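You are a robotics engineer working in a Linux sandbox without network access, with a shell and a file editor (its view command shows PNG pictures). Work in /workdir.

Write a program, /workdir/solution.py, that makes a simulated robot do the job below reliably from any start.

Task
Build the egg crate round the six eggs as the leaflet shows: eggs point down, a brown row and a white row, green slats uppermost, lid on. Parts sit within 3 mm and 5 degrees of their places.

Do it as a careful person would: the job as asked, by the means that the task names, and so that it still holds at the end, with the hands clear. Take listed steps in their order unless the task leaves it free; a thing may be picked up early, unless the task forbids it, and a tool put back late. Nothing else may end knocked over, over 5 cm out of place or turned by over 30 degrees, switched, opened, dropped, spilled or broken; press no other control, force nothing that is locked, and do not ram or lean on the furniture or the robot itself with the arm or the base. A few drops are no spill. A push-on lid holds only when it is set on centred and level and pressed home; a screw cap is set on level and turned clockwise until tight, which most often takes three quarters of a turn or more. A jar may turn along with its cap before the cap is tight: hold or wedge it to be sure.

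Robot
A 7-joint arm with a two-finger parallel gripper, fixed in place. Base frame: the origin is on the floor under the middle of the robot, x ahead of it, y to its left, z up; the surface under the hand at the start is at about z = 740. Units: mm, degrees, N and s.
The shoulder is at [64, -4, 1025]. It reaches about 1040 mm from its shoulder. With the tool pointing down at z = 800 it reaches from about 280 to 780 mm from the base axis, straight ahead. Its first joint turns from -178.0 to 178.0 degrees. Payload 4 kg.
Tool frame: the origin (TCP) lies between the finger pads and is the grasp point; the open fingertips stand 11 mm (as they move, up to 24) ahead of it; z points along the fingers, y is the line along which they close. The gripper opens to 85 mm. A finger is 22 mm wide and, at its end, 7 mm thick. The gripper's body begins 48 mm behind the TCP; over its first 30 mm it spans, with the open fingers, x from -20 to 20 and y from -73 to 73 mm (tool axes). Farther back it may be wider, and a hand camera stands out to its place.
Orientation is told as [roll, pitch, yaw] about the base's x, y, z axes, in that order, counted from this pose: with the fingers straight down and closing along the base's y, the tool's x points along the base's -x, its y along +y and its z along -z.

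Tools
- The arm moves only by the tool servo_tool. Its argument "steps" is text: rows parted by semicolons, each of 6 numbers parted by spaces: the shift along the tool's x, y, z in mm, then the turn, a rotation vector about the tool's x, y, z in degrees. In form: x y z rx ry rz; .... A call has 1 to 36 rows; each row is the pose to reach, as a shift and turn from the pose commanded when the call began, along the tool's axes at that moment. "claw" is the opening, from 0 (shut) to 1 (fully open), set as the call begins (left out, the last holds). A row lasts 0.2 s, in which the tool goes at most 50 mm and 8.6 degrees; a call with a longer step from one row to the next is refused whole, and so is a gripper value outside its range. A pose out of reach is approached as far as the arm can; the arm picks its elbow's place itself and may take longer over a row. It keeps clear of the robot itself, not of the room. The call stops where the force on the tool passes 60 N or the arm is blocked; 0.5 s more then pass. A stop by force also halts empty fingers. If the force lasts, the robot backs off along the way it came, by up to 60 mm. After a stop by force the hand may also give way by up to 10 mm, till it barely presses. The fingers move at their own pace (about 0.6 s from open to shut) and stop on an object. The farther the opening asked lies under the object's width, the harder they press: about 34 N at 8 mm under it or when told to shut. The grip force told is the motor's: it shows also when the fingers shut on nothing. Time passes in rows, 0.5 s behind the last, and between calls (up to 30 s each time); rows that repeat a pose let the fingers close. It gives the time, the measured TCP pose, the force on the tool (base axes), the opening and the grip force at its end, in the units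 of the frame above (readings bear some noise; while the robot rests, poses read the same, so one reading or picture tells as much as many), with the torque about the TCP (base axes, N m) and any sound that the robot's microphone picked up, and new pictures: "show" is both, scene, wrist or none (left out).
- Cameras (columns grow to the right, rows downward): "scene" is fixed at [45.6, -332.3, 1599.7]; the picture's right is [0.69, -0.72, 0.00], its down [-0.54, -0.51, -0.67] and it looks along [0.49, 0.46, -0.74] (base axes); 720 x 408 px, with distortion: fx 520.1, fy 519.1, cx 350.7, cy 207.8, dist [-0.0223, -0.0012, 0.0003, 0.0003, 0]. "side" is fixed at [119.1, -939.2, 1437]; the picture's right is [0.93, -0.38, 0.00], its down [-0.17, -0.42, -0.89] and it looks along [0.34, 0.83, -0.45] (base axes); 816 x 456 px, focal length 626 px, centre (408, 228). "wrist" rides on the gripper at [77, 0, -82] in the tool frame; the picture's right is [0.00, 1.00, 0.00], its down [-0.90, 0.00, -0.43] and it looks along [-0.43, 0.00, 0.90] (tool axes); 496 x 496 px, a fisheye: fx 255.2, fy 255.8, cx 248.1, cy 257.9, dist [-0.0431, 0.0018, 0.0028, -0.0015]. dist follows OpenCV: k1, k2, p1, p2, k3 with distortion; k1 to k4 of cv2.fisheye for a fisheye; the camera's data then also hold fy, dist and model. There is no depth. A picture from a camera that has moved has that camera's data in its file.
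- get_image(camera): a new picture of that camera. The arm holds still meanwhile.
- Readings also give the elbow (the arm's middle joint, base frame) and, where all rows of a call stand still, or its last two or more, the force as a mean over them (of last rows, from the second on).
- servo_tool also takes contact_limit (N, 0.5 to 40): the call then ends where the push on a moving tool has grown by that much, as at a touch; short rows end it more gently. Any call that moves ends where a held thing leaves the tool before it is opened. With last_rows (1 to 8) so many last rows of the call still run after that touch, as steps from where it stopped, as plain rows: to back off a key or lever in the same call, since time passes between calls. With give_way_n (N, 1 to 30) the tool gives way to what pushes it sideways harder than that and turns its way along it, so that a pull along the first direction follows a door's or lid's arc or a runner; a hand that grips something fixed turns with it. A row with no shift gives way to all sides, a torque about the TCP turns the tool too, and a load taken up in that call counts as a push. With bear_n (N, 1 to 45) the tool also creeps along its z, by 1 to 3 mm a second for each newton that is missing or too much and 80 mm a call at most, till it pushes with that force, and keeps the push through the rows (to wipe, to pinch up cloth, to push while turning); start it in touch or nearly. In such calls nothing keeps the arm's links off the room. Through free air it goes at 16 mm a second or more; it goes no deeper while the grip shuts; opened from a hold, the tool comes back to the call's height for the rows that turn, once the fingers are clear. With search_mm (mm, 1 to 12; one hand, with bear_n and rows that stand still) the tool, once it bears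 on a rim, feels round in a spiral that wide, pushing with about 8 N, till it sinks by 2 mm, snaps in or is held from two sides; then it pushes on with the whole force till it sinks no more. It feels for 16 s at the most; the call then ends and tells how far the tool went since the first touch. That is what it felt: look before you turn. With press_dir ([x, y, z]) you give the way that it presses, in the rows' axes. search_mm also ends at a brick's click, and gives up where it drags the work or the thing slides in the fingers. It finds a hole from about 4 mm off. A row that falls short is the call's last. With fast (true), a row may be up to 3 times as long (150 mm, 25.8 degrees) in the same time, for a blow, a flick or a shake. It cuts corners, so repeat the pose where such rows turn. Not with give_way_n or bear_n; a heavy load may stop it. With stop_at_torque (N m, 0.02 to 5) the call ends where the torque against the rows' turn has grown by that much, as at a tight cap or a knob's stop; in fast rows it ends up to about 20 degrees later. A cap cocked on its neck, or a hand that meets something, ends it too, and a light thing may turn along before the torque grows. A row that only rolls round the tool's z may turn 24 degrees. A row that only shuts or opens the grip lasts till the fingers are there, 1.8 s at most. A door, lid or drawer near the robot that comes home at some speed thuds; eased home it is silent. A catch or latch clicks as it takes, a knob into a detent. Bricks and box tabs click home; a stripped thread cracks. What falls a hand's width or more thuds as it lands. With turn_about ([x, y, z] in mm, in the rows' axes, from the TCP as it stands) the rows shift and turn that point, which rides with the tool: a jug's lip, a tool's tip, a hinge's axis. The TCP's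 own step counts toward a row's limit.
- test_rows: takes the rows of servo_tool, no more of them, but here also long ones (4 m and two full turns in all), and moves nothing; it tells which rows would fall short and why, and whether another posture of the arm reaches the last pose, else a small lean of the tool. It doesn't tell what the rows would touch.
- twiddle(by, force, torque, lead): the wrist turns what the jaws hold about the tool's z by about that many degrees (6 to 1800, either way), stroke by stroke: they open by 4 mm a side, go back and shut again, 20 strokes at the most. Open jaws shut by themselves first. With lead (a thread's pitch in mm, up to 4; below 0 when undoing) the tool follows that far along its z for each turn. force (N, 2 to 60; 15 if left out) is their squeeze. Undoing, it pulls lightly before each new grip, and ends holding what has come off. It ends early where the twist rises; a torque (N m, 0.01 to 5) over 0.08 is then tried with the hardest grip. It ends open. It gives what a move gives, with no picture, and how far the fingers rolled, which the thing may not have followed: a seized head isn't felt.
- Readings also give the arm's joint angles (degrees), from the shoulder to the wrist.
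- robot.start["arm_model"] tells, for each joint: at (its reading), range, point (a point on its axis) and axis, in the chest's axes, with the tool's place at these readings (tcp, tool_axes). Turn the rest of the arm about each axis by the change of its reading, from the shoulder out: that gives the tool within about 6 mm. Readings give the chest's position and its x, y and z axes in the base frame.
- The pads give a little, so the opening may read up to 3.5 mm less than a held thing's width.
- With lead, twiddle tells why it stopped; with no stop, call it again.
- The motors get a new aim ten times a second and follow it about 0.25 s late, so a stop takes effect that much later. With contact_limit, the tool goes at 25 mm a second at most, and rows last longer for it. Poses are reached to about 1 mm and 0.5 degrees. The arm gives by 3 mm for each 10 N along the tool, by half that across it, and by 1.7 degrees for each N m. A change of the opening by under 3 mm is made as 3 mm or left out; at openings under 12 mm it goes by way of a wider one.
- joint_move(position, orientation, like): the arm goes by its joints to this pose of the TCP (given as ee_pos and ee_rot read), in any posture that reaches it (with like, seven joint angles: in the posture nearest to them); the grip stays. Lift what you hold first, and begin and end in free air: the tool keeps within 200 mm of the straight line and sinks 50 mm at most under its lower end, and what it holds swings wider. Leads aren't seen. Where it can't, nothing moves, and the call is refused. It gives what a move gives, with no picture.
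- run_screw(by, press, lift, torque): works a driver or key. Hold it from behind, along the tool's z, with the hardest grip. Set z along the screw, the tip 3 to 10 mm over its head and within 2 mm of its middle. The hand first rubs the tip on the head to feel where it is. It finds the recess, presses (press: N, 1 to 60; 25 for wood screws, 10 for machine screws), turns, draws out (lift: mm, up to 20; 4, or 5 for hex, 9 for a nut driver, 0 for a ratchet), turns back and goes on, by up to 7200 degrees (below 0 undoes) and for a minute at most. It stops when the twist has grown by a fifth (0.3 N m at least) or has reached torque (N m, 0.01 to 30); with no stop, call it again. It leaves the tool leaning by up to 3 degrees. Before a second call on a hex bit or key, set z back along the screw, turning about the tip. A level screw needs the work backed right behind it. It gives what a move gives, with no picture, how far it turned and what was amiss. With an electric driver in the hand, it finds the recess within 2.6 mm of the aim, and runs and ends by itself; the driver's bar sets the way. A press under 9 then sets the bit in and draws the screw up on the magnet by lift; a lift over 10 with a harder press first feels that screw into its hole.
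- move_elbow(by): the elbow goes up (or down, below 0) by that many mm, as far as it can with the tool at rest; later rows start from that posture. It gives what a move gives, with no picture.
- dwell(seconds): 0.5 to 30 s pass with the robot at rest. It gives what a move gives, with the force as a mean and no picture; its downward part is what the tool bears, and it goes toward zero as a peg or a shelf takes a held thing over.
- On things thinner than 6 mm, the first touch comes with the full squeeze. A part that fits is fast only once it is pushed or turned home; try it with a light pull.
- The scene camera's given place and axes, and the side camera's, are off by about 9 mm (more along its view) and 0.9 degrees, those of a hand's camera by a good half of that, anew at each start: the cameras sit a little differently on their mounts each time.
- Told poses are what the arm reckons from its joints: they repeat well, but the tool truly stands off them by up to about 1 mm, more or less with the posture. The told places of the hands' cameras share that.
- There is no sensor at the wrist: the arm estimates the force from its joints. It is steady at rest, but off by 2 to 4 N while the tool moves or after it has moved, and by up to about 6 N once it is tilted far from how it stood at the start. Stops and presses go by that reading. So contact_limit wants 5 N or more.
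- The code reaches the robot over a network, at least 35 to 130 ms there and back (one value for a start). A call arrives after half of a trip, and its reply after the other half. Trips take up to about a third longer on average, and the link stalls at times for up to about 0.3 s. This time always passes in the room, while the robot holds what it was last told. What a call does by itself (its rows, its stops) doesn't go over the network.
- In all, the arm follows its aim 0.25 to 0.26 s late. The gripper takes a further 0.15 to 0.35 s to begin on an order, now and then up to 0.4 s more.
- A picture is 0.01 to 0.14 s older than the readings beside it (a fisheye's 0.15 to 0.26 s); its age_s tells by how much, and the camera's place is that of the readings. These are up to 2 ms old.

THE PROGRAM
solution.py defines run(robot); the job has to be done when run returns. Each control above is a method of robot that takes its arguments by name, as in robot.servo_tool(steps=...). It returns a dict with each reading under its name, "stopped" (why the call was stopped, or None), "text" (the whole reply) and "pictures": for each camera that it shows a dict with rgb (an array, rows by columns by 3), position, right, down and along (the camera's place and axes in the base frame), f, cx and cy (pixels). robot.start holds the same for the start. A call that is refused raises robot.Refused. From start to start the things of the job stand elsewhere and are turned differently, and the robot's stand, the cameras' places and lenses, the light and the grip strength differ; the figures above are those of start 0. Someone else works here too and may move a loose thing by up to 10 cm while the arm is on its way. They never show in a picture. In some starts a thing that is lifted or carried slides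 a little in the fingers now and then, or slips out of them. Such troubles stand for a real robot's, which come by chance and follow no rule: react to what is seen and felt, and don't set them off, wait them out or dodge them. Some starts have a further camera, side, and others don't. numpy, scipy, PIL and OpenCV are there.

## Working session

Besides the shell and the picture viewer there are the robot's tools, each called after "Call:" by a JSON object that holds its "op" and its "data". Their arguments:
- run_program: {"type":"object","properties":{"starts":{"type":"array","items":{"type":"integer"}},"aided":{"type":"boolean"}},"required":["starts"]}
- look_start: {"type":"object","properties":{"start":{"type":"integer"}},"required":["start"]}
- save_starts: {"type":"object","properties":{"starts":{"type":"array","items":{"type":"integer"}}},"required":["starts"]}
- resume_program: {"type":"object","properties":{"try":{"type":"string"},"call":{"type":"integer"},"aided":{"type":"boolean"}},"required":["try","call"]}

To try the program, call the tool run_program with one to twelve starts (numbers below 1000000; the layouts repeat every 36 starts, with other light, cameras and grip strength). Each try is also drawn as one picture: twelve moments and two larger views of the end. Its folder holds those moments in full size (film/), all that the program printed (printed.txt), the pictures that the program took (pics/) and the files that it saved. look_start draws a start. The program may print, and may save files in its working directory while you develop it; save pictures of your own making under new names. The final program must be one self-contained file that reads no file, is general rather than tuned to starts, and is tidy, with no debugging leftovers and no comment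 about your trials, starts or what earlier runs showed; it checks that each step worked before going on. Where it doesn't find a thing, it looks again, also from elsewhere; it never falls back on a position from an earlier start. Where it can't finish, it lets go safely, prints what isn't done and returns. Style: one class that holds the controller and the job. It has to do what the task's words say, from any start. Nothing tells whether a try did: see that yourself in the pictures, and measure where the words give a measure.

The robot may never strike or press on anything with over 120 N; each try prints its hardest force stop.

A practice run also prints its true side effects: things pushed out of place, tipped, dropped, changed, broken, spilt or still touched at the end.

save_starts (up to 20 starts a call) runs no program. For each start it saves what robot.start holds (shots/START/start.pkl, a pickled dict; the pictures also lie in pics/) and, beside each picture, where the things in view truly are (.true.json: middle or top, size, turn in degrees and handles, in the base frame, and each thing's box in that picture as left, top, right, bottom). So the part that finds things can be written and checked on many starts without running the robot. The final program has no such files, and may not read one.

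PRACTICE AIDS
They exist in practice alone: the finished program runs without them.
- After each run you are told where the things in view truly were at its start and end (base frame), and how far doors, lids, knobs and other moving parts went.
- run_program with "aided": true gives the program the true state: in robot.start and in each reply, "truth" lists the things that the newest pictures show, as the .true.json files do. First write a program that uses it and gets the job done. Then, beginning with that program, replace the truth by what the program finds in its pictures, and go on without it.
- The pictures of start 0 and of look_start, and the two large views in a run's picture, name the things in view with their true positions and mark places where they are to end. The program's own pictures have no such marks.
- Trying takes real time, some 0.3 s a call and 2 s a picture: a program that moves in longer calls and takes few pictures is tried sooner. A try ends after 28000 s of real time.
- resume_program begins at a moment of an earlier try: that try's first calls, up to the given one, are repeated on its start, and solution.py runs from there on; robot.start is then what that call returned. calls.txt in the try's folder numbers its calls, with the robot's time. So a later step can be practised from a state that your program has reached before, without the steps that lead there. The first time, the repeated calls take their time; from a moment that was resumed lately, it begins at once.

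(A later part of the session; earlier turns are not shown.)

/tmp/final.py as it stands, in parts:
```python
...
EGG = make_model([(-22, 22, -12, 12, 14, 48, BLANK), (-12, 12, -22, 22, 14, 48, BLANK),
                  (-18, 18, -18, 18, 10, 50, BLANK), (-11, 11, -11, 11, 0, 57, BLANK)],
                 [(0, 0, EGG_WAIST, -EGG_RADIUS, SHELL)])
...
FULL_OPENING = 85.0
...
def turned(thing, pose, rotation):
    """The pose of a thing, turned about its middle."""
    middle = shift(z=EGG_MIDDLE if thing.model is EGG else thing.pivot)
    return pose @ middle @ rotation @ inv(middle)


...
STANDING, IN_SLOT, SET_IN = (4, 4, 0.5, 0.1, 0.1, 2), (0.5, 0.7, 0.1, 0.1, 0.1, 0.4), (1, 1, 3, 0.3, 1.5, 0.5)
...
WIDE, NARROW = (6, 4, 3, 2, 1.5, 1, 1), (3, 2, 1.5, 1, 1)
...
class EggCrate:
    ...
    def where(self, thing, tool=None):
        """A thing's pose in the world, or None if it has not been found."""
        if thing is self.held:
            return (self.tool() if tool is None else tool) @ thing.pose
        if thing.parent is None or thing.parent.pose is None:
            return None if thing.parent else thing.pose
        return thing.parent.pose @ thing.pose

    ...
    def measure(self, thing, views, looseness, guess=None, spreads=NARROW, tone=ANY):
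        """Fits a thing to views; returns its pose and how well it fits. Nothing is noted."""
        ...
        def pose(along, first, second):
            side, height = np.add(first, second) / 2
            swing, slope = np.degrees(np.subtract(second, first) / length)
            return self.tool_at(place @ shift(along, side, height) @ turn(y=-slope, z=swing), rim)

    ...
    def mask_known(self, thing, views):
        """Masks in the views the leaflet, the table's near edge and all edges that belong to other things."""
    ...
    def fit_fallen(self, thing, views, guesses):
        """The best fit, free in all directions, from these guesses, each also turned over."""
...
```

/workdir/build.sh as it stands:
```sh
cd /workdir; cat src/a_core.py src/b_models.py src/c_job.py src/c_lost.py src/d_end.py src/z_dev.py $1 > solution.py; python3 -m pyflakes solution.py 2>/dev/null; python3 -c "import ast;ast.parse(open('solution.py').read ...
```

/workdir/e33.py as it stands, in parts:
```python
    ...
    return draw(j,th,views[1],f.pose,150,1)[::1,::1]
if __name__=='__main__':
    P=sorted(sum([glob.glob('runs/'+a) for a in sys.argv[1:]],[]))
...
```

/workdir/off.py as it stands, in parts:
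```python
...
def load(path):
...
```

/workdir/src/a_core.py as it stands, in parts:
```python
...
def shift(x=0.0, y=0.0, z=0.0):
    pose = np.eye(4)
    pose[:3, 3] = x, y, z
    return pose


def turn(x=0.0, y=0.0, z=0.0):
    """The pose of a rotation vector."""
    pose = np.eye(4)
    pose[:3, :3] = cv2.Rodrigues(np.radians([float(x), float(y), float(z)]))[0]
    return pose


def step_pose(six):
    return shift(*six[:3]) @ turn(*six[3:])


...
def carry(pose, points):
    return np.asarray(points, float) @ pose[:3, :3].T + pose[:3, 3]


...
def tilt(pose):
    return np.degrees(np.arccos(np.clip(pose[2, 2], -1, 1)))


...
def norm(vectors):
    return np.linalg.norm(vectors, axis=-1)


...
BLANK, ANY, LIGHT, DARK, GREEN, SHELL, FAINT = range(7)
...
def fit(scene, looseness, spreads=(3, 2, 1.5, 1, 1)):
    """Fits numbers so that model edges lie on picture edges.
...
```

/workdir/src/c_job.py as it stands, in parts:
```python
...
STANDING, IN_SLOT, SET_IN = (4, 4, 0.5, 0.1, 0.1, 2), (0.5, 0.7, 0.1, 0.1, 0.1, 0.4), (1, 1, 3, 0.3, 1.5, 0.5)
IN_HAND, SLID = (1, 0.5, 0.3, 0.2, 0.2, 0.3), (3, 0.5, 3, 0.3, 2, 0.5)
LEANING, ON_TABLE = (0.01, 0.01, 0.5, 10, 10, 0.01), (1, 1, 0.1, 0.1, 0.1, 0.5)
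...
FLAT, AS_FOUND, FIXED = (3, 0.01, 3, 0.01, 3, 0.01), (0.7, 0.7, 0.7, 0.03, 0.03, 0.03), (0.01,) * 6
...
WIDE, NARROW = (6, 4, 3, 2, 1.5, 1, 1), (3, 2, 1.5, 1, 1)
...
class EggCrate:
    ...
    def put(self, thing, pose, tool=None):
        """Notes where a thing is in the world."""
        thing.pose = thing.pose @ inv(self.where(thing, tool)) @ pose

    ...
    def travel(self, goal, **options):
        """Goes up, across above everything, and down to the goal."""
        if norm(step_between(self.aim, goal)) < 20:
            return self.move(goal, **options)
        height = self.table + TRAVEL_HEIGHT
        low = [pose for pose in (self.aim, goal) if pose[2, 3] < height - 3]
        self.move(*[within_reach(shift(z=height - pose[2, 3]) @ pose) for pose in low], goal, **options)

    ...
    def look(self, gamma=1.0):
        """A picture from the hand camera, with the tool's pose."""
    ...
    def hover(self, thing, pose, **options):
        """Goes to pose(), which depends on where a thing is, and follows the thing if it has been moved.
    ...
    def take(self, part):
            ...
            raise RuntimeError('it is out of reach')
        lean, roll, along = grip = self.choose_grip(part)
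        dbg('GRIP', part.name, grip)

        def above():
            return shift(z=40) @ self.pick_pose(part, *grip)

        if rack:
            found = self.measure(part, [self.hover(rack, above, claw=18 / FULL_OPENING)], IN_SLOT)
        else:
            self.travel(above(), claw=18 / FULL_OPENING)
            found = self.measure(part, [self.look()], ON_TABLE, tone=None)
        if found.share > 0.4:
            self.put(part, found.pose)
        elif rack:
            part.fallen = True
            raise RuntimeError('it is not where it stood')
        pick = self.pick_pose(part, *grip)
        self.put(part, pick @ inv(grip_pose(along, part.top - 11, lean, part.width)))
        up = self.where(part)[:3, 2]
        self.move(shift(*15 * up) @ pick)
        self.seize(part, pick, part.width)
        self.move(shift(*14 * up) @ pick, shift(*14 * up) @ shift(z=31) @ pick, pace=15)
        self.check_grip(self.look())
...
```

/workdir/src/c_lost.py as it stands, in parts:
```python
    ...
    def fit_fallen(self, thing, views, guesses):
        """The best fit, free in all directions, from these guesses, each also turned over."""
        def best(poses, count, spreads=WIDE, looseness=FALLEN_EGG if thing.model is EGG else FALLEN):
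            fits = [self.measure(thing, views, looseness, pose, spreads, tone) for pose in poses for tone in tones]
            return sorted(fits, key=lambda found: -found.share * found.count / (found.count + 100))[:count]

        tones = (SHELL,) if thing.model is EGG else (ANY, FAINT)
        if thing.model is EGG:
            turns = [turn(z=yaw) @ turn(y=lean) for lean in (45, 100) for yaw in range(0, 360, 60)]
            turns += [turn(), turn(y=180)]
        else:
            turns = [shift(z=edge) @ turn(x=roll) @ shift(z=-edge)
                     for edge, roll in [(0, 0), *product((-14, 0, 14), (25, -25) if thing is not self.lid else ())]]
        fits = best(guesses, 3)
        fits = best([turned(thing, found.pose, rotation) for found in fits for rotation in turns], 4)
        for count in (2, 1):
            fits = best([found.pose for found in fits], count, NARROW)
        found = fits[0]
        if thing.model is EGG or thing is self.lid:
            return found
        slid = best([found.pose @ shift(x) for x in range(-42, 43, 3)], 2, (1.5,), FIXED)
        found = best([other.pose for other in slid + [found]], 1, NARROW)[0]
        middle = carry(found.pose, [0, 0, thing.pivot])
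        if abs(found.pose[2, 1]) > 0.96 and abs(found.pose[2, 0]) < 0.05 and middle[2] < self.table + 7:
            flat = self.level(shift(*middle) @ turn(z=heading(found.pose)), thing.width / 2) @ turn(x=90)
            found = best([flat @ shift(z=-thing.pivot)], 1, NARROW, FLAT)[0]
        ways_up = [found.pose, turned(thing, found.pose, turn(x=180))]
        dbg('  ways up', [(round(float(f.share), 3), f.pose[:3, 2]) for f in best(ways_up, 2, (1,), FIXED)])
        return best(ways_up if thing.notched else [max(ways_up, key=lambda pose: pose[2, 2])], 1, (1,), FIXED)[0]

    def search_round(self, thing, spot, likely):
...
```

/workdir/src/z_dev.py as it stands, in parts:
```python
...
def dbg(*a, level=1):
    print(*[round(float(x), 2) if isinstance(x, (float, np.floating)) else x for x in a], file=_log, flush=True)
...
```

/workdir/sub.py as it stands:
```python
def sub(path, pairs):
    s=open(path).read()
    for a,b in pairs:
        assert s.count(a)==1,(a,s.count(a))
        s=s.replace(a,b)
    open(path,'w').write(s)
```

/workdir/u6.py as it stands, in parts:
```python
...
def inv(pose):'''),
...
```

```bash
cd /workdir && grep -vE "^move|^  fit|^  TRUTH" runs/038_start128/dbg.txt | sed -n '/TROUBLE long divider it has/,/===== cross/p' | cut -c1-200 | head -70; cat off.py | head -50
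```

```text
TROUBLE long divider it has slipped out of the fingers 100.7 [746.7, 396.8, 828.4]
   after long divider [746.0, 461.0, 762.0] -89.0 0
   after cross divider [716.0, 45.0, 762.0] -90.0 0
   after cross divider [760.0, 45.0, 762.0] -90.0 0
unwound [5.9, 16.0, -6.8, 91.9, 4.6, 62.4, -13.9]
  ways up [(0.764, array([ 0.  , -0.01, -1.  ])), (0.75, array([-0.  ,  0.01,  1.  ]))]
  sweep [0.61, 0.56, 0.53, 0.52, 0.51, 0.5, 0.5]
  sweep [0.32, 0.3, 0.29, 0.27, 0.27, 0.26, 0.26]
  sweep [0.42, 0.36, 0.35, 0.35, 0.34, 0.34, 0.34]
  ways up [(0.756, array([ 0.01, -0.01, -1.  ])), (0.745, array([-0.01,  0.01,  1.  ]))]
FOUND long divider drop1 0.76/539 [746. 460. 760.] tilt 179 pitch -0 | err [ 0.2 -0.9 -2.4] tilt 0 t 121.0
FOUND at None True
unwound [8.7, 15.9, -2.8, 91.9, 3.0, 62.3, -12.6]
NUDGE [-14.    -0.21   0.  ] tilt 30.0
  pressed [-1.58 -0.01  2.46  0.12 -0.1  -0.2 ] [-0.1, 1.7, 4.8]
  dragged [-0.78 -0.11 -0.23  0.12 -0.24 -0.25] [1.4, 2.2, 1.0]
unwound [7.5, 16.0, -4.5, 91.6, 3.7, 62.8, -13.1]
MOVED long rack 15.87 [554.55 459.05 739.8 ] 183.7
  ways up [(0.828, array([-0.06, -0.  ,  1.  ])), (0.83, array([ 0.06,  0.  , -1.  ]))]
FOUND long divider drop2 0.83/556 [730. 459. 758.] tilt 4 pitch 0 | err [-0.4 -2.  -3.7] tilt 6 t 190.8
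FOUND at long rack False
GRIP long divider (20, 8, 0)
TROUBLE long divider it is not where it stood 206.6 [725.8, 451.7, 826.9]
   after long divider [730.0, 461.0, 762.0] -89.0 6
   after cross divider [716.0, 45.0, 762.0] -90.0 0
   after cross divider [760.0, 45.0, 762.0] -90.0 0
unwound [6.1, 16.1, -6.2, 91.7, 3.9, 62.5, -13.5]
  ways up [(0.789, array([-0.1 , -0.  ,  0.99])), (0.786, array([ 0.1 ,  0.  , -0.99]))]
FOUND long divider drop3 0.79/557 [730. 459. 758.] tilt 6 pitch -0 | err [ 0.2 -1.7 -3.6] tilt 6 t 226.6
FOUND at long rack False
GRIP long divider (20, 8, 0)
gripped long divider 4.0 24.9 [-0.47 -0.06 -0.01 -0.01  0.09  0.08]
END long divider 1.9
END long divider -0.0
work 9.5 at [ 0.09 -0.02  2.67 -0.07 -0.19  0.12] F [-2.6, 1.2, 5.9] [-0.49, -0.18, -0.15]
wiggled 9.99
work 6.0 at [ 0.53 -0.07 -0.4  -0.17 -0.09  0.15] F [0.9, 0.9, 0.9] [-0.24, 0.18, 0.1]
work 5.0 at [ 0.58  0.14 -0.51 -0.17 -0.09  0.15] F [0.2, 1.4, 1.1] [-0.33, 0.11, 0.02]
down [ 0.15  0.15  0.21 -0.08  0.11  0.12] [-2.7, 0.9, 7.3]
LEFT long divider [ 0.66  0.27  0.22 -0.   -0.07 -0.01] 0.71 213
   IN long divider -0.6 0.5 20.6 t0
===== cross divider 272.5
import os; os.environ['OMP_NUM_THREADS']='1'
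import sys,pickle,glob,time,types
from mont import mont
S=types.ModuleType('S'); src=''.join(open('/workdir/src/'+f).read() for f in ('a_core.py','b_models.py','c_job.py','c_lost.py','d_end.py'))
S.dbg=lambda *a,**k: VERB and print(*a); VERB=False
for n in 'dbg_fit dbg_view dbg_call dbg_truth dbg_drop dbg_found dbg_plan'.split(): setattr(S,n,lambda *a,**k:None)
exec(src,S.__dict__); globals().update({k:v for k,v in vars(S).items() if not k.startswith('__')})
np.set_printoptions(suppress=True,linewidth=170,precision=1)
def load(path):
    st,m=pickle.load(open(path,'rb'))
    j=EggCrate.__new__(EggCrate); vars(j).update(st); j.reply=None; j.failed=[]
    for t in j.things:
        if 'egg' in t.name and 'tray' not in t.name: t.model=EGG
        t.notched="divider" in t.name
        if 'rack' in t.name: t.model=rack_model(165,5) if 'long' in t.name else rack_model(109,6)
    for v in m['views']: v.image=cv2.GaussianBlur(v.rgb.astype(np.float32),(0,0),0.6); v.mask=np.ones((496,496),np.uint8)
    th=j.things[m['index']]
    if not hasattr(j,'leaflet'):
        import json; shots=[]
        for f in sorted(glob.glob(os.path.dirname(path)+'/pics/*wrist.png'))[1:4]:
            c=json.load(open(f[:-3]+'json')); rgb=cv2.imread(f)[...,::-1]
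            v=Record(image=cv2.GaussianBlur(rgb.astype(np.float32),(0,0),0.6),mask=np.ones((496,496),np.uint8),dist=np.array(c['dist']),focal=np.array([c['f'],c['fy']]),centre=np.array([c['cx'],c['cy']]))
            shots.append((v,EggCrate.told_camera(c)@inv(j.told_mount)@j.mount,[]))
        j.leaflet=j.add('leaflet',LEAFLET); j.leaflet.pose=search(shots,[LEAFLET],shift(810,260,j.table)@ACROSS,200,12,2.0)[0].pose
    return j,j.things[m['index']],m['views'],m['truth']
def draw(j,th,v,pose,size=130,scale=2):
    im=cv2.resize(np.ascontiguousarray(v.rgb[...,::-1]),None,fx=scale,fy=scale,interpolation=cv2.INTER_CUBIC)
    T=inv(v.tool@j.mount)@pose
    m=egg_outline(inv(T)[:3,3]) if th.model is EGG else th.model
    v2=Record(**{**vars(v),'mask':np.ones((496,496),np.uint8)})
    t=edge_tracks(v2,m,T,[],1)
    for p in t.pixels[::2]: cv2.circle(im,tuple(np.rint(((p+0.5)*scale-0.5)*16).astype(int).tolist()),16,(255,60,0),-1,cv2.LINE_AA,4)
    c=project(v,carry(T,[0,0,15]))*scale
    return cv2.getRectSubPix(im,(2*size*scale,2*size*scale),(float(c[0]),float(c[1])))
```

```bash
cd /workdir && cat > e34.py <<'E'
from off import *
from multiprocessing import Pool
def job(path):
    j,th,views,tr=load(path)
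    if th.model is EGG or th is j.lid: return
    j.mask_known(th,views)
    last=j.where(th); home=th.home[0].pose@th.home[1]
    t=[t for t in tr if t['name']==th.name.replace(' plain','').replace(' green','')]
    c=carry(home,[0,0,th.pivot]); t=min(t,key=lambda t:norm(c-t['centre'])) if t else None
    if t is None or norm(c-t['centre'])>12: return
    found=j.fit_fallen(th,views,[last,home])
    out=[j.measure(th,views,L,home,tone=T) for L in (IN_SLOT,(2,0.7,0.1,3,0.1,0.4)) for T in (FAINT,ANY)]
    print(path[5:-4],th.name,'true off',((t['centre']-c)@home[:3,:3]).round(1),t['tilt'],'| found %.2f tilt %.0f'%(found.share,tilt(found.pose)),' '.join('%.2f/%d'%(o.share,o.count) for o in out),out[2].change.round(1),flush=True)
if __name__=='__main__':
    P=sorted(sum([glob.glob('runs/'+a) for a in sys.argv[1:]],[]))
    with Pool(2) as p: p.map(job,P,1)
E
python3 e34.py '03[1478]_start*/drop*.pkl'
```

```text
034_start83/drop1 cross divider true off [ 3.8 -1.7 -0.1] 0 | found 0.70 tilt 3 0.68/408 0.66/405 0.70/411 0.69/411 [ 1.2  0.3 -0.   1.2 -0.  -0. ]
031_start84/drop1 long divider true off [ 0.7 -0.3 -0.6] 0 | found 0.78 tilt 2 0.72/554 0.70/557 0.72/559 0.69/557 [ 0.4 -0.8 -0.   0.4 -0.  -0.1]
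034_start83/drop2 cross divider true off [ 3.  -1.1 -1.3] 0 | found 0.71 tilt 4 0.69/345 0.62/344 0.69/350 0.66/347 [ 1.5 -0.1 -0.   1.5 -0.   0.2]
037_start110/drop1 long divider true off [ 0.8 -0.8 -0.2] 0 | found 0.84 tilt 7 0.81/568 0.77/564 0.83/563 0.78/564 [ 0.5  0.4 -0.   0.6  0.  -0. ]
037_start110/drop2 short green slat true off [ 2.7 -0.5 -0.2] 0 | found 0.89 tilt 2 0.86/527 0.79/524 0.88/526 0.86/490 [ 1.5  0.4 -0.   2.  -0.   0.1]
037_start113/drop1 long green slat true off [ 0.5 -0.7  1.3] 0 | found 0.83 tilt 1 0.66/774 0.65/769 0.75/764 0.64/770 [ 1.8  0.3 -0.   1.7 -0.   0.1]
037_start118/drop1 long plain slat true off [ 0.7 -0.8  0.2] 0 | found 0.91 tilt 1 0.92/721 0.88/719 0.93/719 0.90/719 [ 0.8 -0.6  0.1  0.1  0.   0.4]
038_start123/drop1 cross divider true off [ 1.9 -0.3 -0.3] 0 | found 0.82 tilt 0 0.67/346 0.62/345 0.66/352 0.63/350 [-0.5  0.2 -0.   0.7 -0.  -0. ]
038_start123/drop3 long green slat true off [-0.  -7.6  0.4] 90 | found 0.86 tilt 86 0.15/774 0.13/769 0.17/774 0.13/773 [ 2.2  0.3 -0.   1.  -0.   0.3]
038_start128/drop1 long divider true off [-0.6 -0.3  0.1] 0 | found 0.76 tilt 180 0.69/562 0.66/562 0.71/557 0.69/563 [ 0.6 -0.1  0.   1.4 -0.   0.4]
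038_start128/drop2 long divider true off [-0.8 -0.5  0.2] 6 | found 0.83 tilt 4 0.70/564 0.65/564 0.70/564 0.66/564 [ 0.9 -1.3 -0.   2.9  0.   0.1]
038_start128/drop3 long divider true off [-1.7 -1.  -0.3] 6 | found 0.79 tilt 6 0.38/559 0.33/559 0.39/566 0.34/567 [ 0.2 -0.8 -0.   2.   0.  -0.8]
038_start129/drop1 cross divider true off [-1.  -0.9 -0.3] 0 | found 0.75 tilt 0 0.73/337 0.70/339 0.73/339 0.70/336 [ 0.4 -0.7 -0.   1.7 -0.   0.2]
```

```bash
cd /workdir && for f in runs/0[23]*_start*/dbg.txt; do grep -E "ways up|FOUND (long|cross) div" $f | grep -B1 "FOUND" | grep -v '^--' | paste - - | sed -E 's/array\(//g; s/ +/ /g; s/\| err.*tilt/true/' | sed "s|^|${f:5:12} |" | cut -c1-200; done | head -80
```

```text
022_start37/  ways up [(0.782, [-0.86, -0.51, 0. ])), (0.702, [ 0.86, 0.51, -0. ]))]	FOUND long divider drop1 0.78/1002 [349. 533. 741.] tilt 90 pitch -0 true 90 t 134.0
022_start39/  ways up [(0.675, [ 0.49, 0.01, -0.87])), (0.653, [-0.49, -0.01, 0.87]))]	FOUND long divider drop1 0.68/602 [659. 478. 769.] tilt 150 pitch -0 true 0 t 118.2
026_start37/  ways up [(0.697, [-0.03, -0.01, 1. ])), (0.677, [ 0.03, 0.01, -1. ]))]	FOUND long divider drop1 0.70/942 [371. 525. 755.] tilt 2 pitch 0 true 1 t 151.1
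026_start37/  ways up [(0.849, [ 0.9 , -0.44, 0.03])), (0.846, [ 0.9 , -0.44, 0.03]))]	FOUND cross divider drop2 0.85/646 [682. 28. 761.] tilt 88 pitch 0 true 90 t 243.2
026_start37/  ways up [(0.649, [0.86, 0.51, 0. ])), (0.586, [-0.86, -0.51, -0. ]))]	FOUND cross divider drop3 0.65/695 [360. 541. 741.] tilt 90 pitch -0 true 90 t 325.2
026_start37/  ways up [(0.772, [-0.02, -0.02, 1. ])), (0.709, [ 0.02, 0.02, -1. ]))]	FOUND cross divider drop4 0.77/616 [359. 541. 754.] tilt 2 pitch 0 true 0 t 450.5
026_start39/  ways up [(0.788, [-0.04, 0.01, 1. ])), (0.78, [ 0.04, -0.01, -1. ]))]	FOUND long divider drop1 0.79/786 [649. 476. 768.] tilt 2 pitch 0 true 0 t 122.1
026_start39/  ways up [(0.793, [-0.03, 0.03, 1. ])), (0.773, [ 0.03, -0.03, -1. ]))]	FOUND long divider drop2 0.79/930 [ 360. -100. 756.] tilt 2 pitch -1 true 1 t 210.2
026_start39/  ways up [(0.796, [-0.02, 0.02, 1. ])), (0.75, [ 0.02, -0.02, -1. ]))]	FOUND long divider drop3 0.80/932 [ 359. -100. 755.] tilt 2 pitch -1 true 0 t 282.6
026_start39/  ways up [(0.812, [-0.02, 0.02, 1. ])), (0.77, [ 0.02, -0.02, -1. ]))]	FOUND long divider drop4 0.81/931 [ 359. -100. 755.] tilt 2 pitch 1 true 0 t 325.1
026_start39/  ways up [(0.807, [-0.02, 0.02, 1. ])), (0.772, [ 0.02, -0.02, -1. ]))]	FOUND long divider drop5 0.81/931 [ 359. -100. 755.] tilt 2 pitch 1 true 0 t 366.9
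026_start39/  ways up [(0.81, [-0.03, 0.02, 1. ])), (0.778, [ 0.03, -0.02, -1. ]))]	FOUND long divider drop6 0.81/928 [ 359. -100. 754.] tilt 2 pitch 0 true 0 t 409.1
026_start39/  ways up [(0.799, [-0.03, 0.02, 1. ])), (0.762, [ 0.03, -0.02, -1. ]))]	FOUND long divider drop7 0.80/928 [ 359. -100. 755.] tilt 2 pitch 0 true 0 t 452.3
026_start39/  ways up [(0.798, [-0.02, 0.02, 1. ])), (0.763, [ 0.02, -0.02, -1. ]))]	FOUND long divider drop8 0.80/929 [ 359. -100. 756.] tilt 2 pitch 0 true 0 t 498.4
027_start41/  ways up [(0.89, [-0.03, 0.09, 1. ])), (0.87, [ 0.03, -0.09, -1. ]))]	FOUND long divider drop1 0.89/923 [652. 429. 769.] tilt 6 pitch 5 true 6 t 129.3
027_start41/  ways up [(0.704, [-0.03, 0.02, 1. ])), (0.681, [ 0.03, -0.02, -1. ]))]	FOUND long divider drop2 0.70/860 [359. 138. 752.] tilt 2 pitch 0 true 1 t 218.6
027_start41/  ways up [(0.727, [-0.01, 0. , 1. ])), (0.699, [ 0.01, -0. , -1. ]))]	FOUND long divider drop3 0.73/843 [360. 139. 752.] tilt 1 pitch -0 true 0 t 277.8
027_start41/  ways up [(0.676, [ 0.01, -0.01, 1. ])), (0.644, [-0.01, 0.01, -1. ]))]	FOUND long divider drop4 0.68/819 [361. 141. 753.] tilt 1 pitch -0 true 0 t 338.0
027_start41/  ways up [(0.79, [-0.03, 0. , 1. ])), (0.756, [ 0.03, -0. , -1. ]))]	FOUND long divider drop5 0.79/842 [360. 139. 753.] tilt 2 pitch -1 true 1 t 396.5
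027_start41/  ways up [(0.764, [-0.02, -0. , 1. ])), (0.739, [ 0.02, 0. , -1. ]))]	FOUND long divider drop6 0.76/834 [361. 140. 753.] tilt 1 pitch -1 true 0 t 458.1
027_start41/  ways up [(0.709, [ 0. , -0.02, 1. ])), (0.659, [-0. , 0.02, -1. ]))]	FOUND long divider drop7 0.71/825 [359. 140. 754.] tilt 1 pitch -1 true 0 t 517.2
027_start41/  ways up [(0.697, [ 0.01, -0.03, 1. ])), (0.656, [-0.01, 0.03, -1. ]))]	FOUND long divider drop8 0.70/822 [360. 140. 753.] tilt 2 pitch -1 true 0 t 577.5
027_start41/  ways up [(0.731, [-0. , -0.02, 1. ])), (0.685, [ 0. , 0.02, -1. ]))]	FOUND long divider drop9 0.73/826 [360. 140. 753.] tilt 1 pitch -1 true 0 t 609.4
027_start41/  ways up [(0.721, [-0.02, -0.01, 1. ])), (0.701, [ 0.02, 0.01, -1. ]))]	FOUND long divider drop10 0.72/831 [361. 140. 753.] tilt 1 pitch -1 true 0 t 670.0
027_start41/  ways up [(0.688, [ 0.01, -0.02, 1. ])), (0.644, [-0.01, 0.02, -1. ]))]	FOUND long divider drop11 0.69/816 [360. 140. 753.] tilt 1 pitch -1 true 0 t 729.9
027_start41/  ways up [(0.696, [ 0. , -0.02, 1. ])), (0.658, [-0. , 0.02, -1. ]))]	FOUND long divider drop12 0.70/818 [361. 139. 754.] tilt 1 pitch -1 true 0 t 790.6
027_start41/  ways up [(0.691, [ 0.01, -0.02, 1. ])), (0.656, [-0.01, 0.02, -1. ]))]	FOUND long divider drop13 0.69/824 [360. 140. 753.] tilt 1 pitch -1 true 0 t 850.3
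027_start41/  ways up [(0.697, [-0.03, 0.02, 1. ])), (0.679, [ 0.03, -0.02, -1. ]))]	FOUND long divider drop14 0.70/857 [361. 139. 752.] tilt 2 pitch 0 true 0 t 912.0
027_start41/  ways up [(0.721, [ 0. , -0.02, 1. ])), (0.67, [-0. , 0.02, -1. ]))]	FOUND long divider drop15 0.72/818 [361. 140. 753.] tilt 1 pitch -1 true 0 t 973.0
027_start41/  ways up [(0.749, [ 0. , -0.01, 1. ])), (0.728, [-0. , 0.01, -1. ]))]	FOUND long divider drop16 0.75/823 [361. 139. 753.] tilt 1 pitch -1 true 0 t 1033.4
027_start41/  ways up [(0.728, [ 0.02, -0.03, 1. ])), (0.676, [-0.02, 0.03, -1. ]))]	FOUND long divider drop17 0.73/824 [361. 140. 753.] tilt 2 pitch -1 true 0 t 1066.8
027_start41/  ways up [(0.718, [ 0.01, -0.03, 1. ])), (0.673, [-0.01, 0.03, -1. ]))]	FOUND long divider drop18 0.72/825 [360. 140. 753.] tilt 2 pitch -1 true 0 t 1128.3
027_start41/  ways up [(0.665, [-0.05, 0.02, 1. ])), (0.638, [ 0.05, -0.02, -1. ]))]	FOUND long divider drop19 0.67/844 [361. 140. 754.] tilt 3 pitch -1 true 0 t 1190.7
027_start41/  ways up [(0.691, [ 0. , -0.02, 1. ])), (0.664, [-0. , 0.02, -1. ]))]	FOUND long divider drop20 0.69/820 [360. 139. 753.] tilt 1 pitch -1 true 0 t 1250.8
027_start41/  ways up [(0.72, [-0.02, -0.01, 1. ])), (0.705, [ 0.02, 0.01, -1. ]))]	FOUND long divider drop21 0.72/831 [360. 139. 753.] tilt 1 pitch -1 true 0 t 1310.9
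027_start41/  ways up [(0.735, [-0.01, -0.01, 1. ])), (0.707, [ 0.01, 0.01, -1. ]))]	FOUND long divider drop22 0.74/826 [361. 140. 753.] tilt 1 pitch -1 true 0 t 1372.3
027_start41/  ways up [(0.7, [-0.03, 0.02, 1. ])), (0.682, [ 0.03, -0.02, -1. ]))]	FOUND long divider drop23 0.70/856 [361. 139. 752.] tilt 2 pitch 0 true 0 t 1432.3
027_start41/  ways up [(0.699, [ 0.01, -0.02, 1. ])), (0.673, [-0.01, 0.02, -1. ]))]	FOUND long divider drop24 0.70/818 [361. 140. 753.] tilt 1 pitch -1 true 0 t 1492.5
027_start41/  ways up [(0.71, [ 0.02, -0.02, 1. ])), (0.679, [-0.02, 0.02, -1. ]))]	FOUND long divider drop25 0.71/827 [360. 139. 751.] tilt 2 pitch -0 true 0 t 1524.6
027_start41/  ways up [(0.698, [-0. , -0.02, 1. ])), (0.658, [ 0. , 0.02, -1. ]))]	FOUND long divider drop26 0.70/818 [362. 140. 753.] tilt 1 pitch -1 true 0 t 1584.7
027_start41/  ways up [(0.73, [ 0.01, -0.03, 1. ])), (0.686, [-0.01, 0.03, -1. ]))]	FOUND long divider drop27 0.73/822 [361. 139. 752.] tilt 2 pitch -1 true 0 t 1646.3
027_start41/  ways up [(0.759, [ 0.03, -0.03, 1. ])), (0.716, [-0.03, 0.03, -1. ]))]	FOUND long divider drop28 0.76/818 [361. 139. 753.] tilt 3 pitch -1 true 1 t 1707.2
027_start41/  ways up [(0.768, [-0.01, -0.01, 1. ])), (0.737, [ 0.01, 0.01, -1. ]))]	FOUND long divider drop29 0.77/828 [360. 139. 752.] tilt 1 pitch -1 true 0 t 1767.8
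027_start41/  ways up [(0.707, [ 0.01, -0.02, 1. ])), (0.681, [-0.01, 0.02, -1. ]))]	FOUND long divider drop30 0.71/826 [361. 140. 753.] tilt 1 pitch -1 true 0 t 1828.6
027_start41/  ways up [(0.739, [-0.01, -0.01, 1. ])), (0.708, [ 0.01, 0.01, -1. ]))]	FOUND long divider drop31 0.74/832 [361. 139. 753.] tilt 1 pitch -1 true 1 t 1888.4
027_start41/  ways up [(0.717, [ 0.02, -0.03, 1. ])), (0.683, [-0.02, 0.03, -1. ]))]	FOUND long divider drop32 0.72/823 [361. 139. 752.] tilt 2 pitch -1 true 0 t 1947.3
027_start41/  ways up [(0.713, [ 0.02, -0.02, 1. ])), (0.69, [-0.02, 0.02, -1. ]))]	FOUND long divider drop33 0.71/827 [360. 139. 752.] tilt 2 pitch -1 true 0 t 1979.5
027_start41/  ways up [(0.724, [ 0.01, -0.02, 1. ])), (0.678, [-0.01, 0.02, -1. ]))]	FOUND long divider drop34 0.72/820 [361. 140. 753.] tilt 1 pitch -1 true 0 t 2039.4
027_start41/  ways up [(0.692, [-0.03, 0.02, 1. ])), (0.659, [ 0.03, -0.02, -1. ]))]	FOUND long divider drop35 0.69/852 [361. 139. 752.] tilt 2 pitch 0 true 0 t 2101.5
027_start41/  ways up [(0.761, [ 0.02, -0.04, 1. ])), (0.703, [-0.02, 0.04, -1. ]))]	FOUND long divider drop36 0.76/821 [361. 140. 754.] tilt 2 pitch -1 true 0 t 2162.0
027_start41/  ways up [(0.658, [ 0.02, -0.02, 1. ])), (0.627, [-0.02, 0.02, -1. ]))]	FOUND long divider drop37 0.66/829 [360. 139. 753.] tilt 1 pitch -0 true 1 t 2223.1
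027_start41/  ways up [(0.741, [ 0.01, -0.02, 1. ])), (0.685, [-0.01, 0.02, -1. ]))]	FOUND long divider drop38 0.74/816 [361. 140. 753.] tilt 2 pitch -1 true 0 t 2283.7
027_start41/  ways up [(0.752, [-0.01, -0. , 1. ])), (0.718, [ 0.01, 0. , -1. ]))]	FOUND long divider drop39 0.75/838 [362. 139. 753.] tilt 1 pitch -0 true 0 t 2343.3
027_start41/  ways up [(0.711, [ 0. , -0.02, 1. ])), (0.67, [-0. , 0.02, -1. ]))]	FOUND long divider drop40 0.71/817 [361. 140. 753.] tilt 1 pitch -1 true 0 t 2403.3
027_start41/  ways up [(0.712, [ 0. , -0.02, 1. ])), (0.676, [-0. , 0.02, -1. ]))]	FOUND long divider drop41 0.71/828 [361. 139. 753.] tilt 1 pitch -1 true 0 t 2433.5
027_start41/  ways up [(0.709, [ 0. , -0.02, 1. ])), (0.658, [-0. , 0.02, -1. ]))]	FOUND long divider drop42 0.71/821 [361. 139. 753.] tilt 1 pitch -1 true 0 t 2492.0
027_start41/  ways up [(0.721, [-0.02, -0. , 1. ])), (0.689, [ 0.02, 0. , -1. ]))]	FOUND long divider drop43 0.72/760 [360. 139. 753.] tilt 1 pitch -1 true 0 t 2551.3
027_start41/  ways up [(0.722, [-0.03, 0.02, 1. ])), (0.695, [ 0.03, -0.02, -1. ]))]	FOUND long divider drop44 0.72/857 [361. 139. 752.] tilt 2 pitch 0 true 0 t 2611.2
027_start41/  ways up [(0.716, [ 0. , -0.02, 1. ])), (0.68, [-0. , 0.02, -1. ]))]	FOUND long divider drop45 0.72/826 [361. 141. 753.] tilt 1 pitch -1 true 0 t 2672.8
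027_start41/  ways up [(0.747, [-0.01, -0.01, 1. ])), (0.705, [ 0.01, 0.01, -1. ]))]	FOUND long divider drop46 0.75/832 [361. 140. 753.] tilt 1 pitch -1 true 1 t 2733.1
027_start41/  ways up [(0.709, [-0.01, -0.01, 1. ])), (0.673, [ 0.01, 0.01, -1. ]))]	FOUND long divider drop47 0.71/827 [361. 139. 753.] tilt 1 pitch -1 true 0 t 2793.5
027_start41/  ways up [(0.716, [ 0.01, -0.02, 1. ])), (0.673, [-0.01, 0.02, -1. ]))]	FOUND long divider drop48 0.72/818 [360. 140. 753.] tilt 1 pitch -1 true 0 t 2853.9
027_start41/  ways up [(0.716, [ 0.01, -0.02, 1. ])), (0.686, [-0.01, 0.02, -1. ]))]	FOUND long divider drop49 0.72/820 [360. 140. 753.] tilt 1 pitch -1 true 0 t 2884.6
027_start41/  ways up [(0.749, [ 0.01, -0.02, 1. ])), (0.7, [-0.01, 0.02, -1. ]))]	FOUND long divider drop50 0.75/835 [360. 139. 753.] tilt 1 pitch -1 true 0 t 2944.5
027_start41/  ways up [(0.744, [-0.01, -0.01, 1. ])), (0.709, [ 0.01, 0.01, -1. ]))]	FOUND long divider drop51 0.74/833 [361. 139. 753.] tilt 1 pitch -1 true 0 t 3004.0
027_start41/  ways up [(0.747, [-0.01, -0. , 1. ])), (0.706, [ 0.01, 0. , -1. ]))]	FOUND long divider drop52 0.75/836 [361. 140. 752.] tilt 0 pitch -0 true 0 t 3064.5
027_start41/  ways up [(0.734, [ 0.01, -0.03, 1. ])), (0.701, [-0.01, 0.03, -1. ]))]	FOUND long divider drop53 0.73/824 [361. 140. 753.] tilt 2 pitch -1 true 0 t 3125.0
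027_start41/  ways up [(0.723, [ 0. , -0.02, 1. ])), (0.684, [-0. , 0.02, -1. ]))]	FOUND long divider drop54 0.72/823 [360. 139. 753.] tilt 1 pitch -1 true 0 t 3185.9
027_start41/  ways up [(0.741, [ 0.01, -0.03, 1. ])), (0.702, [-0.01, 0.03, -1. ]))]	FOUND long divider drop55 0.74/814 [360. 140. 753.] tilt 2 pitch -1 true 0 t 3245.1
027_start41/  ways up [(0.755, [-0.02, -0. , 1. ])), (0.717, [ 0.02, 0. , -1. ]))]	FOUND long divider drop56 0.76/837 [361. 139. 753.] tilt 1 pitch -1 true 0 t 3304.3
027_start41/  ways up [(0.852, [-0.01, -0.14, 0.99])), (0.81, [ 0.01, 0.14, -0.99]))]	FOUND cross divider drop57 0.85/565 [751. 53. 769.] tilt 8 pitch 8 true 9 t 3387.6
027_start41/  ways up [(0.778, [-0.11, 0.02, 0.99])), (0.729, [ 0.11, -0.02, -0.99]))]	FOUND cross divider drop58 0.78/610 [357. 139. 758.] tilt 7 pitch 4 true 5 t 3474.1
027_start41/  ways up [(0.476, [ 0.2 , -0.11, 0.97])), (0.469, [-0.2 , 0.11, -0.97]))]	FOUND cross divider drop59 0.48/583 [363. 138. 763.] tilt 13 pitch -1 true 90 t 3559.5
027_start41/  ways up [(0.584, [1. , 0.01, 0. ])), (0.525, [-1. , -0.01, -0. ]))]	FOUND cross divider drop60 0.58/278 [784. 47. 741.] tilt 90 pitch 0 true 0 t 3636.9
027_start41/  ways up [(0.594, [ 1. , 0.01, -0. ])), (0.531, [-1. , -0.01, 0. ]))]	FOUND cross divider drop61 0.59/281 [785. 40. 741.] tilt 90 pitch -0 true 0 t 3688.5
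027_start41/  ways up [(0.592, [1. , 0.01, 0. ])), (0.546, [1. , 0.01, 0. ]))]	FOUND cross divider drop62 0.59/279 [785. 40. 741.] tilt 90 pitch -0 true 0 t 3740.1
027_start41/  ways up [(0.594, [1. , 0.01, 0. ])), (0.533, [-1. , -0.01, -0. ]))]	FOUND cross divider drop63 0.59/281 [785. 41. 741.] tilt 90 pitch -0 true 0 t 3791.6
027_start41/  ways up [(0.561, [ 1. , 0.01, -0. ])), (0.492, [-1. , -0.01, 0. ]))]	FOUND cross divider drop64 0.56/278 [785. 41. 741.] tilt 90 pitch -0 true 0 t 3843.2
027_start41/  ways up [(0.579, [ 1. , 0.01, -0. ])), (0.516, [-1. , -0.01, 0. ]))]	FOUND cross divider drop65 0.58/281 [785. 39. 741.] tilt 90 pitch 0 true 0 t 3894.7
027_start41/  ways up [(0.545, [1. , 0.01, 0. ])), (0.483, [-1. , -0.01, -0. ]))]	FOUND cross divider drop66 0.54/281 [785. 40. 741.] tilt 90 pitch -0 true 0 t 3946.5
```

```bash
cd /workdir && python3 - <<'E'
from sub import sub
sub('src/c_lost.py',[("""        ways_up = [found.pose, turned(thing, found.pose, turn(x=180))]
        dbg('  ways up', [(round(float(f.share), 3), f.pose[:3, 2]) for f in best(ways_up, 2, (1,), FIXED)])
        return best(ways_up if thing.notched else [max(ways_up, key=lambda pose: pose[2, 2])], 1, (1,), FIXED)[0]
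""","""        # Only notches tell which way up a part is; in doubt it has not turned over.
        ways_up = sorted([found.pose, turned(thing, found.pose, turn(x=180))], key=tilt)
        upright, over = (best([pose], 1, (1,), FIXED)[0] for pose in ways_up)
        dbg('  ways up', upright.share, over.share, tilt(upright.pose))
        return over if thing.notched and over.share > upright.share + 0.025 * upright.pose[2, 2] else upright
""")])
sub('src/c_job.py',[("""            found = self.measure(part, [self.hover(rack, above, claw=18 / FULL_OPENING)], IN_SLOT)
        else:
            self.travel(above(), claw=18 / FULL_OPENING)
            found = self.measure(part, [self.look()], ON_TABLE, tone=None)
        if found.share > 0.4:
            self.put(part, found.pose)
        elif rack:
""","""            view = self.hover(rack, above, claw=18 / FULL_OPENING)
            found = self.measure(part, [view], IN_SLOT)
        else:
            self.travel(above(), claw=18 / FULL_OPENING)
            found = self.measure(part, [self.look()], ON_TABLE, tone=None)
        if found.share > 0.4:
            self.put(part, found.pose)
        elif rack and self.measure(part, [view], ASKEW, spreads=WIDE).share < 0.4:
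"""),
("IN_HAND, SLID = (1, 0.5, 0.3, 0.2, 0.2, 0.3), (3, 0.5, 3, 0.3, 2, 0.5)","IN_HAND, SLID, ASKEW = (1, 0.5, 0.3, 0.2, 0.2, 0.3), (3, 0.5, 3, 0.3, 2, 0.5), (2, 1.5, 0.1, 5, 0.1, 0.4)")])
E
sh build.sh; grep -E "^  fit.*long divider" runs/038_start128/dbg.txt | grep -n "" | tail -12 | cut -c1-140; ls runs/038_start128 | head -20 | tr '\n' ' '; cat e2.py | head -20
```

```text
562:  fit 38 view 29 long divider [ 0.  0. -0. -0.  0.  0.] share 0.76/522
563:  fit 38 view 29 long divider [ 0.  0. -0. -0.  0. -0.] share 0.79/522
564:  fit 38 view 29 long divider [-0.  0. -0. -0. -0.  0.] share 0.75/557
565:  fit 38 view 29 long divider [-0.  0. -0. -0. -0.  0.] share 0.79/557
566:  fit 38 view 29 long divider [ 0.  0. -0. -0.  0.  0.] share 0.76/522
567:  fit 38 view 29 long divider [ 0.  0. -0. -0.  0. -0.] share 0.79/522
568:  fit 38 view 29 long divider [ 0.11 -1.21 -0.01  0.01  0.   -0.81] share 0.38/559
569:  fit 38 view 29 long divider [-0.   -0.03 -0.    0.   -0.    0.  ] share 0.01/115
570:  fit 38 view 29 long divider [ 0.11 -1.21 -0.01  0.01  0.   -0.81] share 0.38/559
571:  fit 39 view 32 long divider [ 0.02 -2.01 -0.01  0.01 -0.    0.27] share 0.68/150
572:  fit 40 view 33 long divider [ 0.03  0.5  -0.    0.02 -0.   -0.21] share 0.59/104
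573:  fit 44 view 36 long divider [ 0.66  0.27  0.22 -0.   -0.07 -0.01] share 0.71/213
calls.txt dbg.txt drop1.pkl drop2.pkl drop3.pkl film film.png fit0001.pkl fit0002.pkl fit0003.pkl fit0004.pkl fit0005.pkl fit0006.pkl fit0007.pkl fit0008.pkl fit0009.pkl fit0010.pkl fit0011.pkl fit0012.pkl fit0013.pkl from off import *
from multiprocessing import Pool
def job(path):
    j,th,views,tr=load(path); t0=time.time()
    spot=j.where(th)[:3,3]
    j.mask_known(th,views); t1=time.time()
    g=j.guesses(th,views,spot,110); t2=time.time()
    f=j.fit_fallen(th,views,g); t3=time.time()
    c=carry(f.pose,[0,0,28.2 if th.model is EGG else th.pivot])
    key=th.name.split()[-1]
    t=min([t for t in tr if key in t['name'] and 'frame' not in t['name']] or [dict(centre=[0,0,0],tilt=0,yaw=0)],key=lambda t:norm(c-t['centre']))
    out=''
    if th is not j.lid:
        th.parent=None; th.pose=tilted_about_y(f.pose) if th.model is EGG else f.pose
        try:
            w=j.plan(th)
            if w is None:
                touch,way=j.plan_nudge(th); raise RuntimeError('nudge %s tilt %.0f'%(way.round(),np.degrees(np.arccos(-touch[2,2]))))
            grip,goal=w; a,b=th.pose@grip.tool,goal@grip.tool
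            d = lambda p: '(y%.0f t%.0f s%.2f)' % (tool_yaw(p), np.degrees(np.arccos(-p[2, 2])), strain(p))
```

```bash
cd /workdir && grep -B3 "TROUBLE long divider it is not" runs/038_start128/dbg.txt | cut -c1-140; cat > e35.py <<'E'
from off import *
import sys
d='runs/038_start128/'
name,v,model,T,solids,mount=pickle.load(open(d+'fit%04d.pkl'%int(sys.argv[1]),'rb'))
v.image=cv2.GaussianBlur(cv2.imread(d+'view%04d.png'%v.n)[...,::-1].astype(np.float32),(0,0),0.6); v.mask=np.ones((496,496),np.uint8)
P=shift(z=14)
for L,sp in (IN_SLOT,NARROW),(ASKEW,WIDE):
    r=fit(lambda x:[(v,model,T@P@step_pose(x)@inv(P),solids)],L,sp); print(name,r)
E
python3 e35.py 37
```

```text
move [725.61 451.94 826.94] -90 err [-0.25  0.18 -0.02  0.36  0.01  0.1 ] st 721 t 206.6
  fit 34 view 26 long rack [-0.75 -0.01  0.63 -0.02 -0.02  0.05] share 0.70/1051
  fit 35 view 26 long divider [ 0.05 -0.2   0.    0.   -0.    0.38] share 0.26/149
TROUBLE long divider it is not where it stood 206.6 [725.8, 451.7, 826.9]
long rack namespace(numbers=array([ 0., -0., -0.,  0.,  0.,  0.]), share=np.float64(0.6151078766934981), count=1409)
long rack namespace(numbers=array([-0.4, -0.3, -0. , -0.9,  0. ,  0. ]), share=np.float64(0.668387760445159), count=1412)
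```

```bash
cd /workdir && python3 e35.py 35
```

```text
long divider namespace(numbers=array([ 0. , -1.9, -0. ,  0. ,  0. , -0.2]), share=np.float64(0.7960816509008002), count=147)
long divider namespace(numbers=array([-0. , -1. ,  0. ,  4.4,  0. , -0.2]), share=np.float64(0.8965973671911092), count=145)
```

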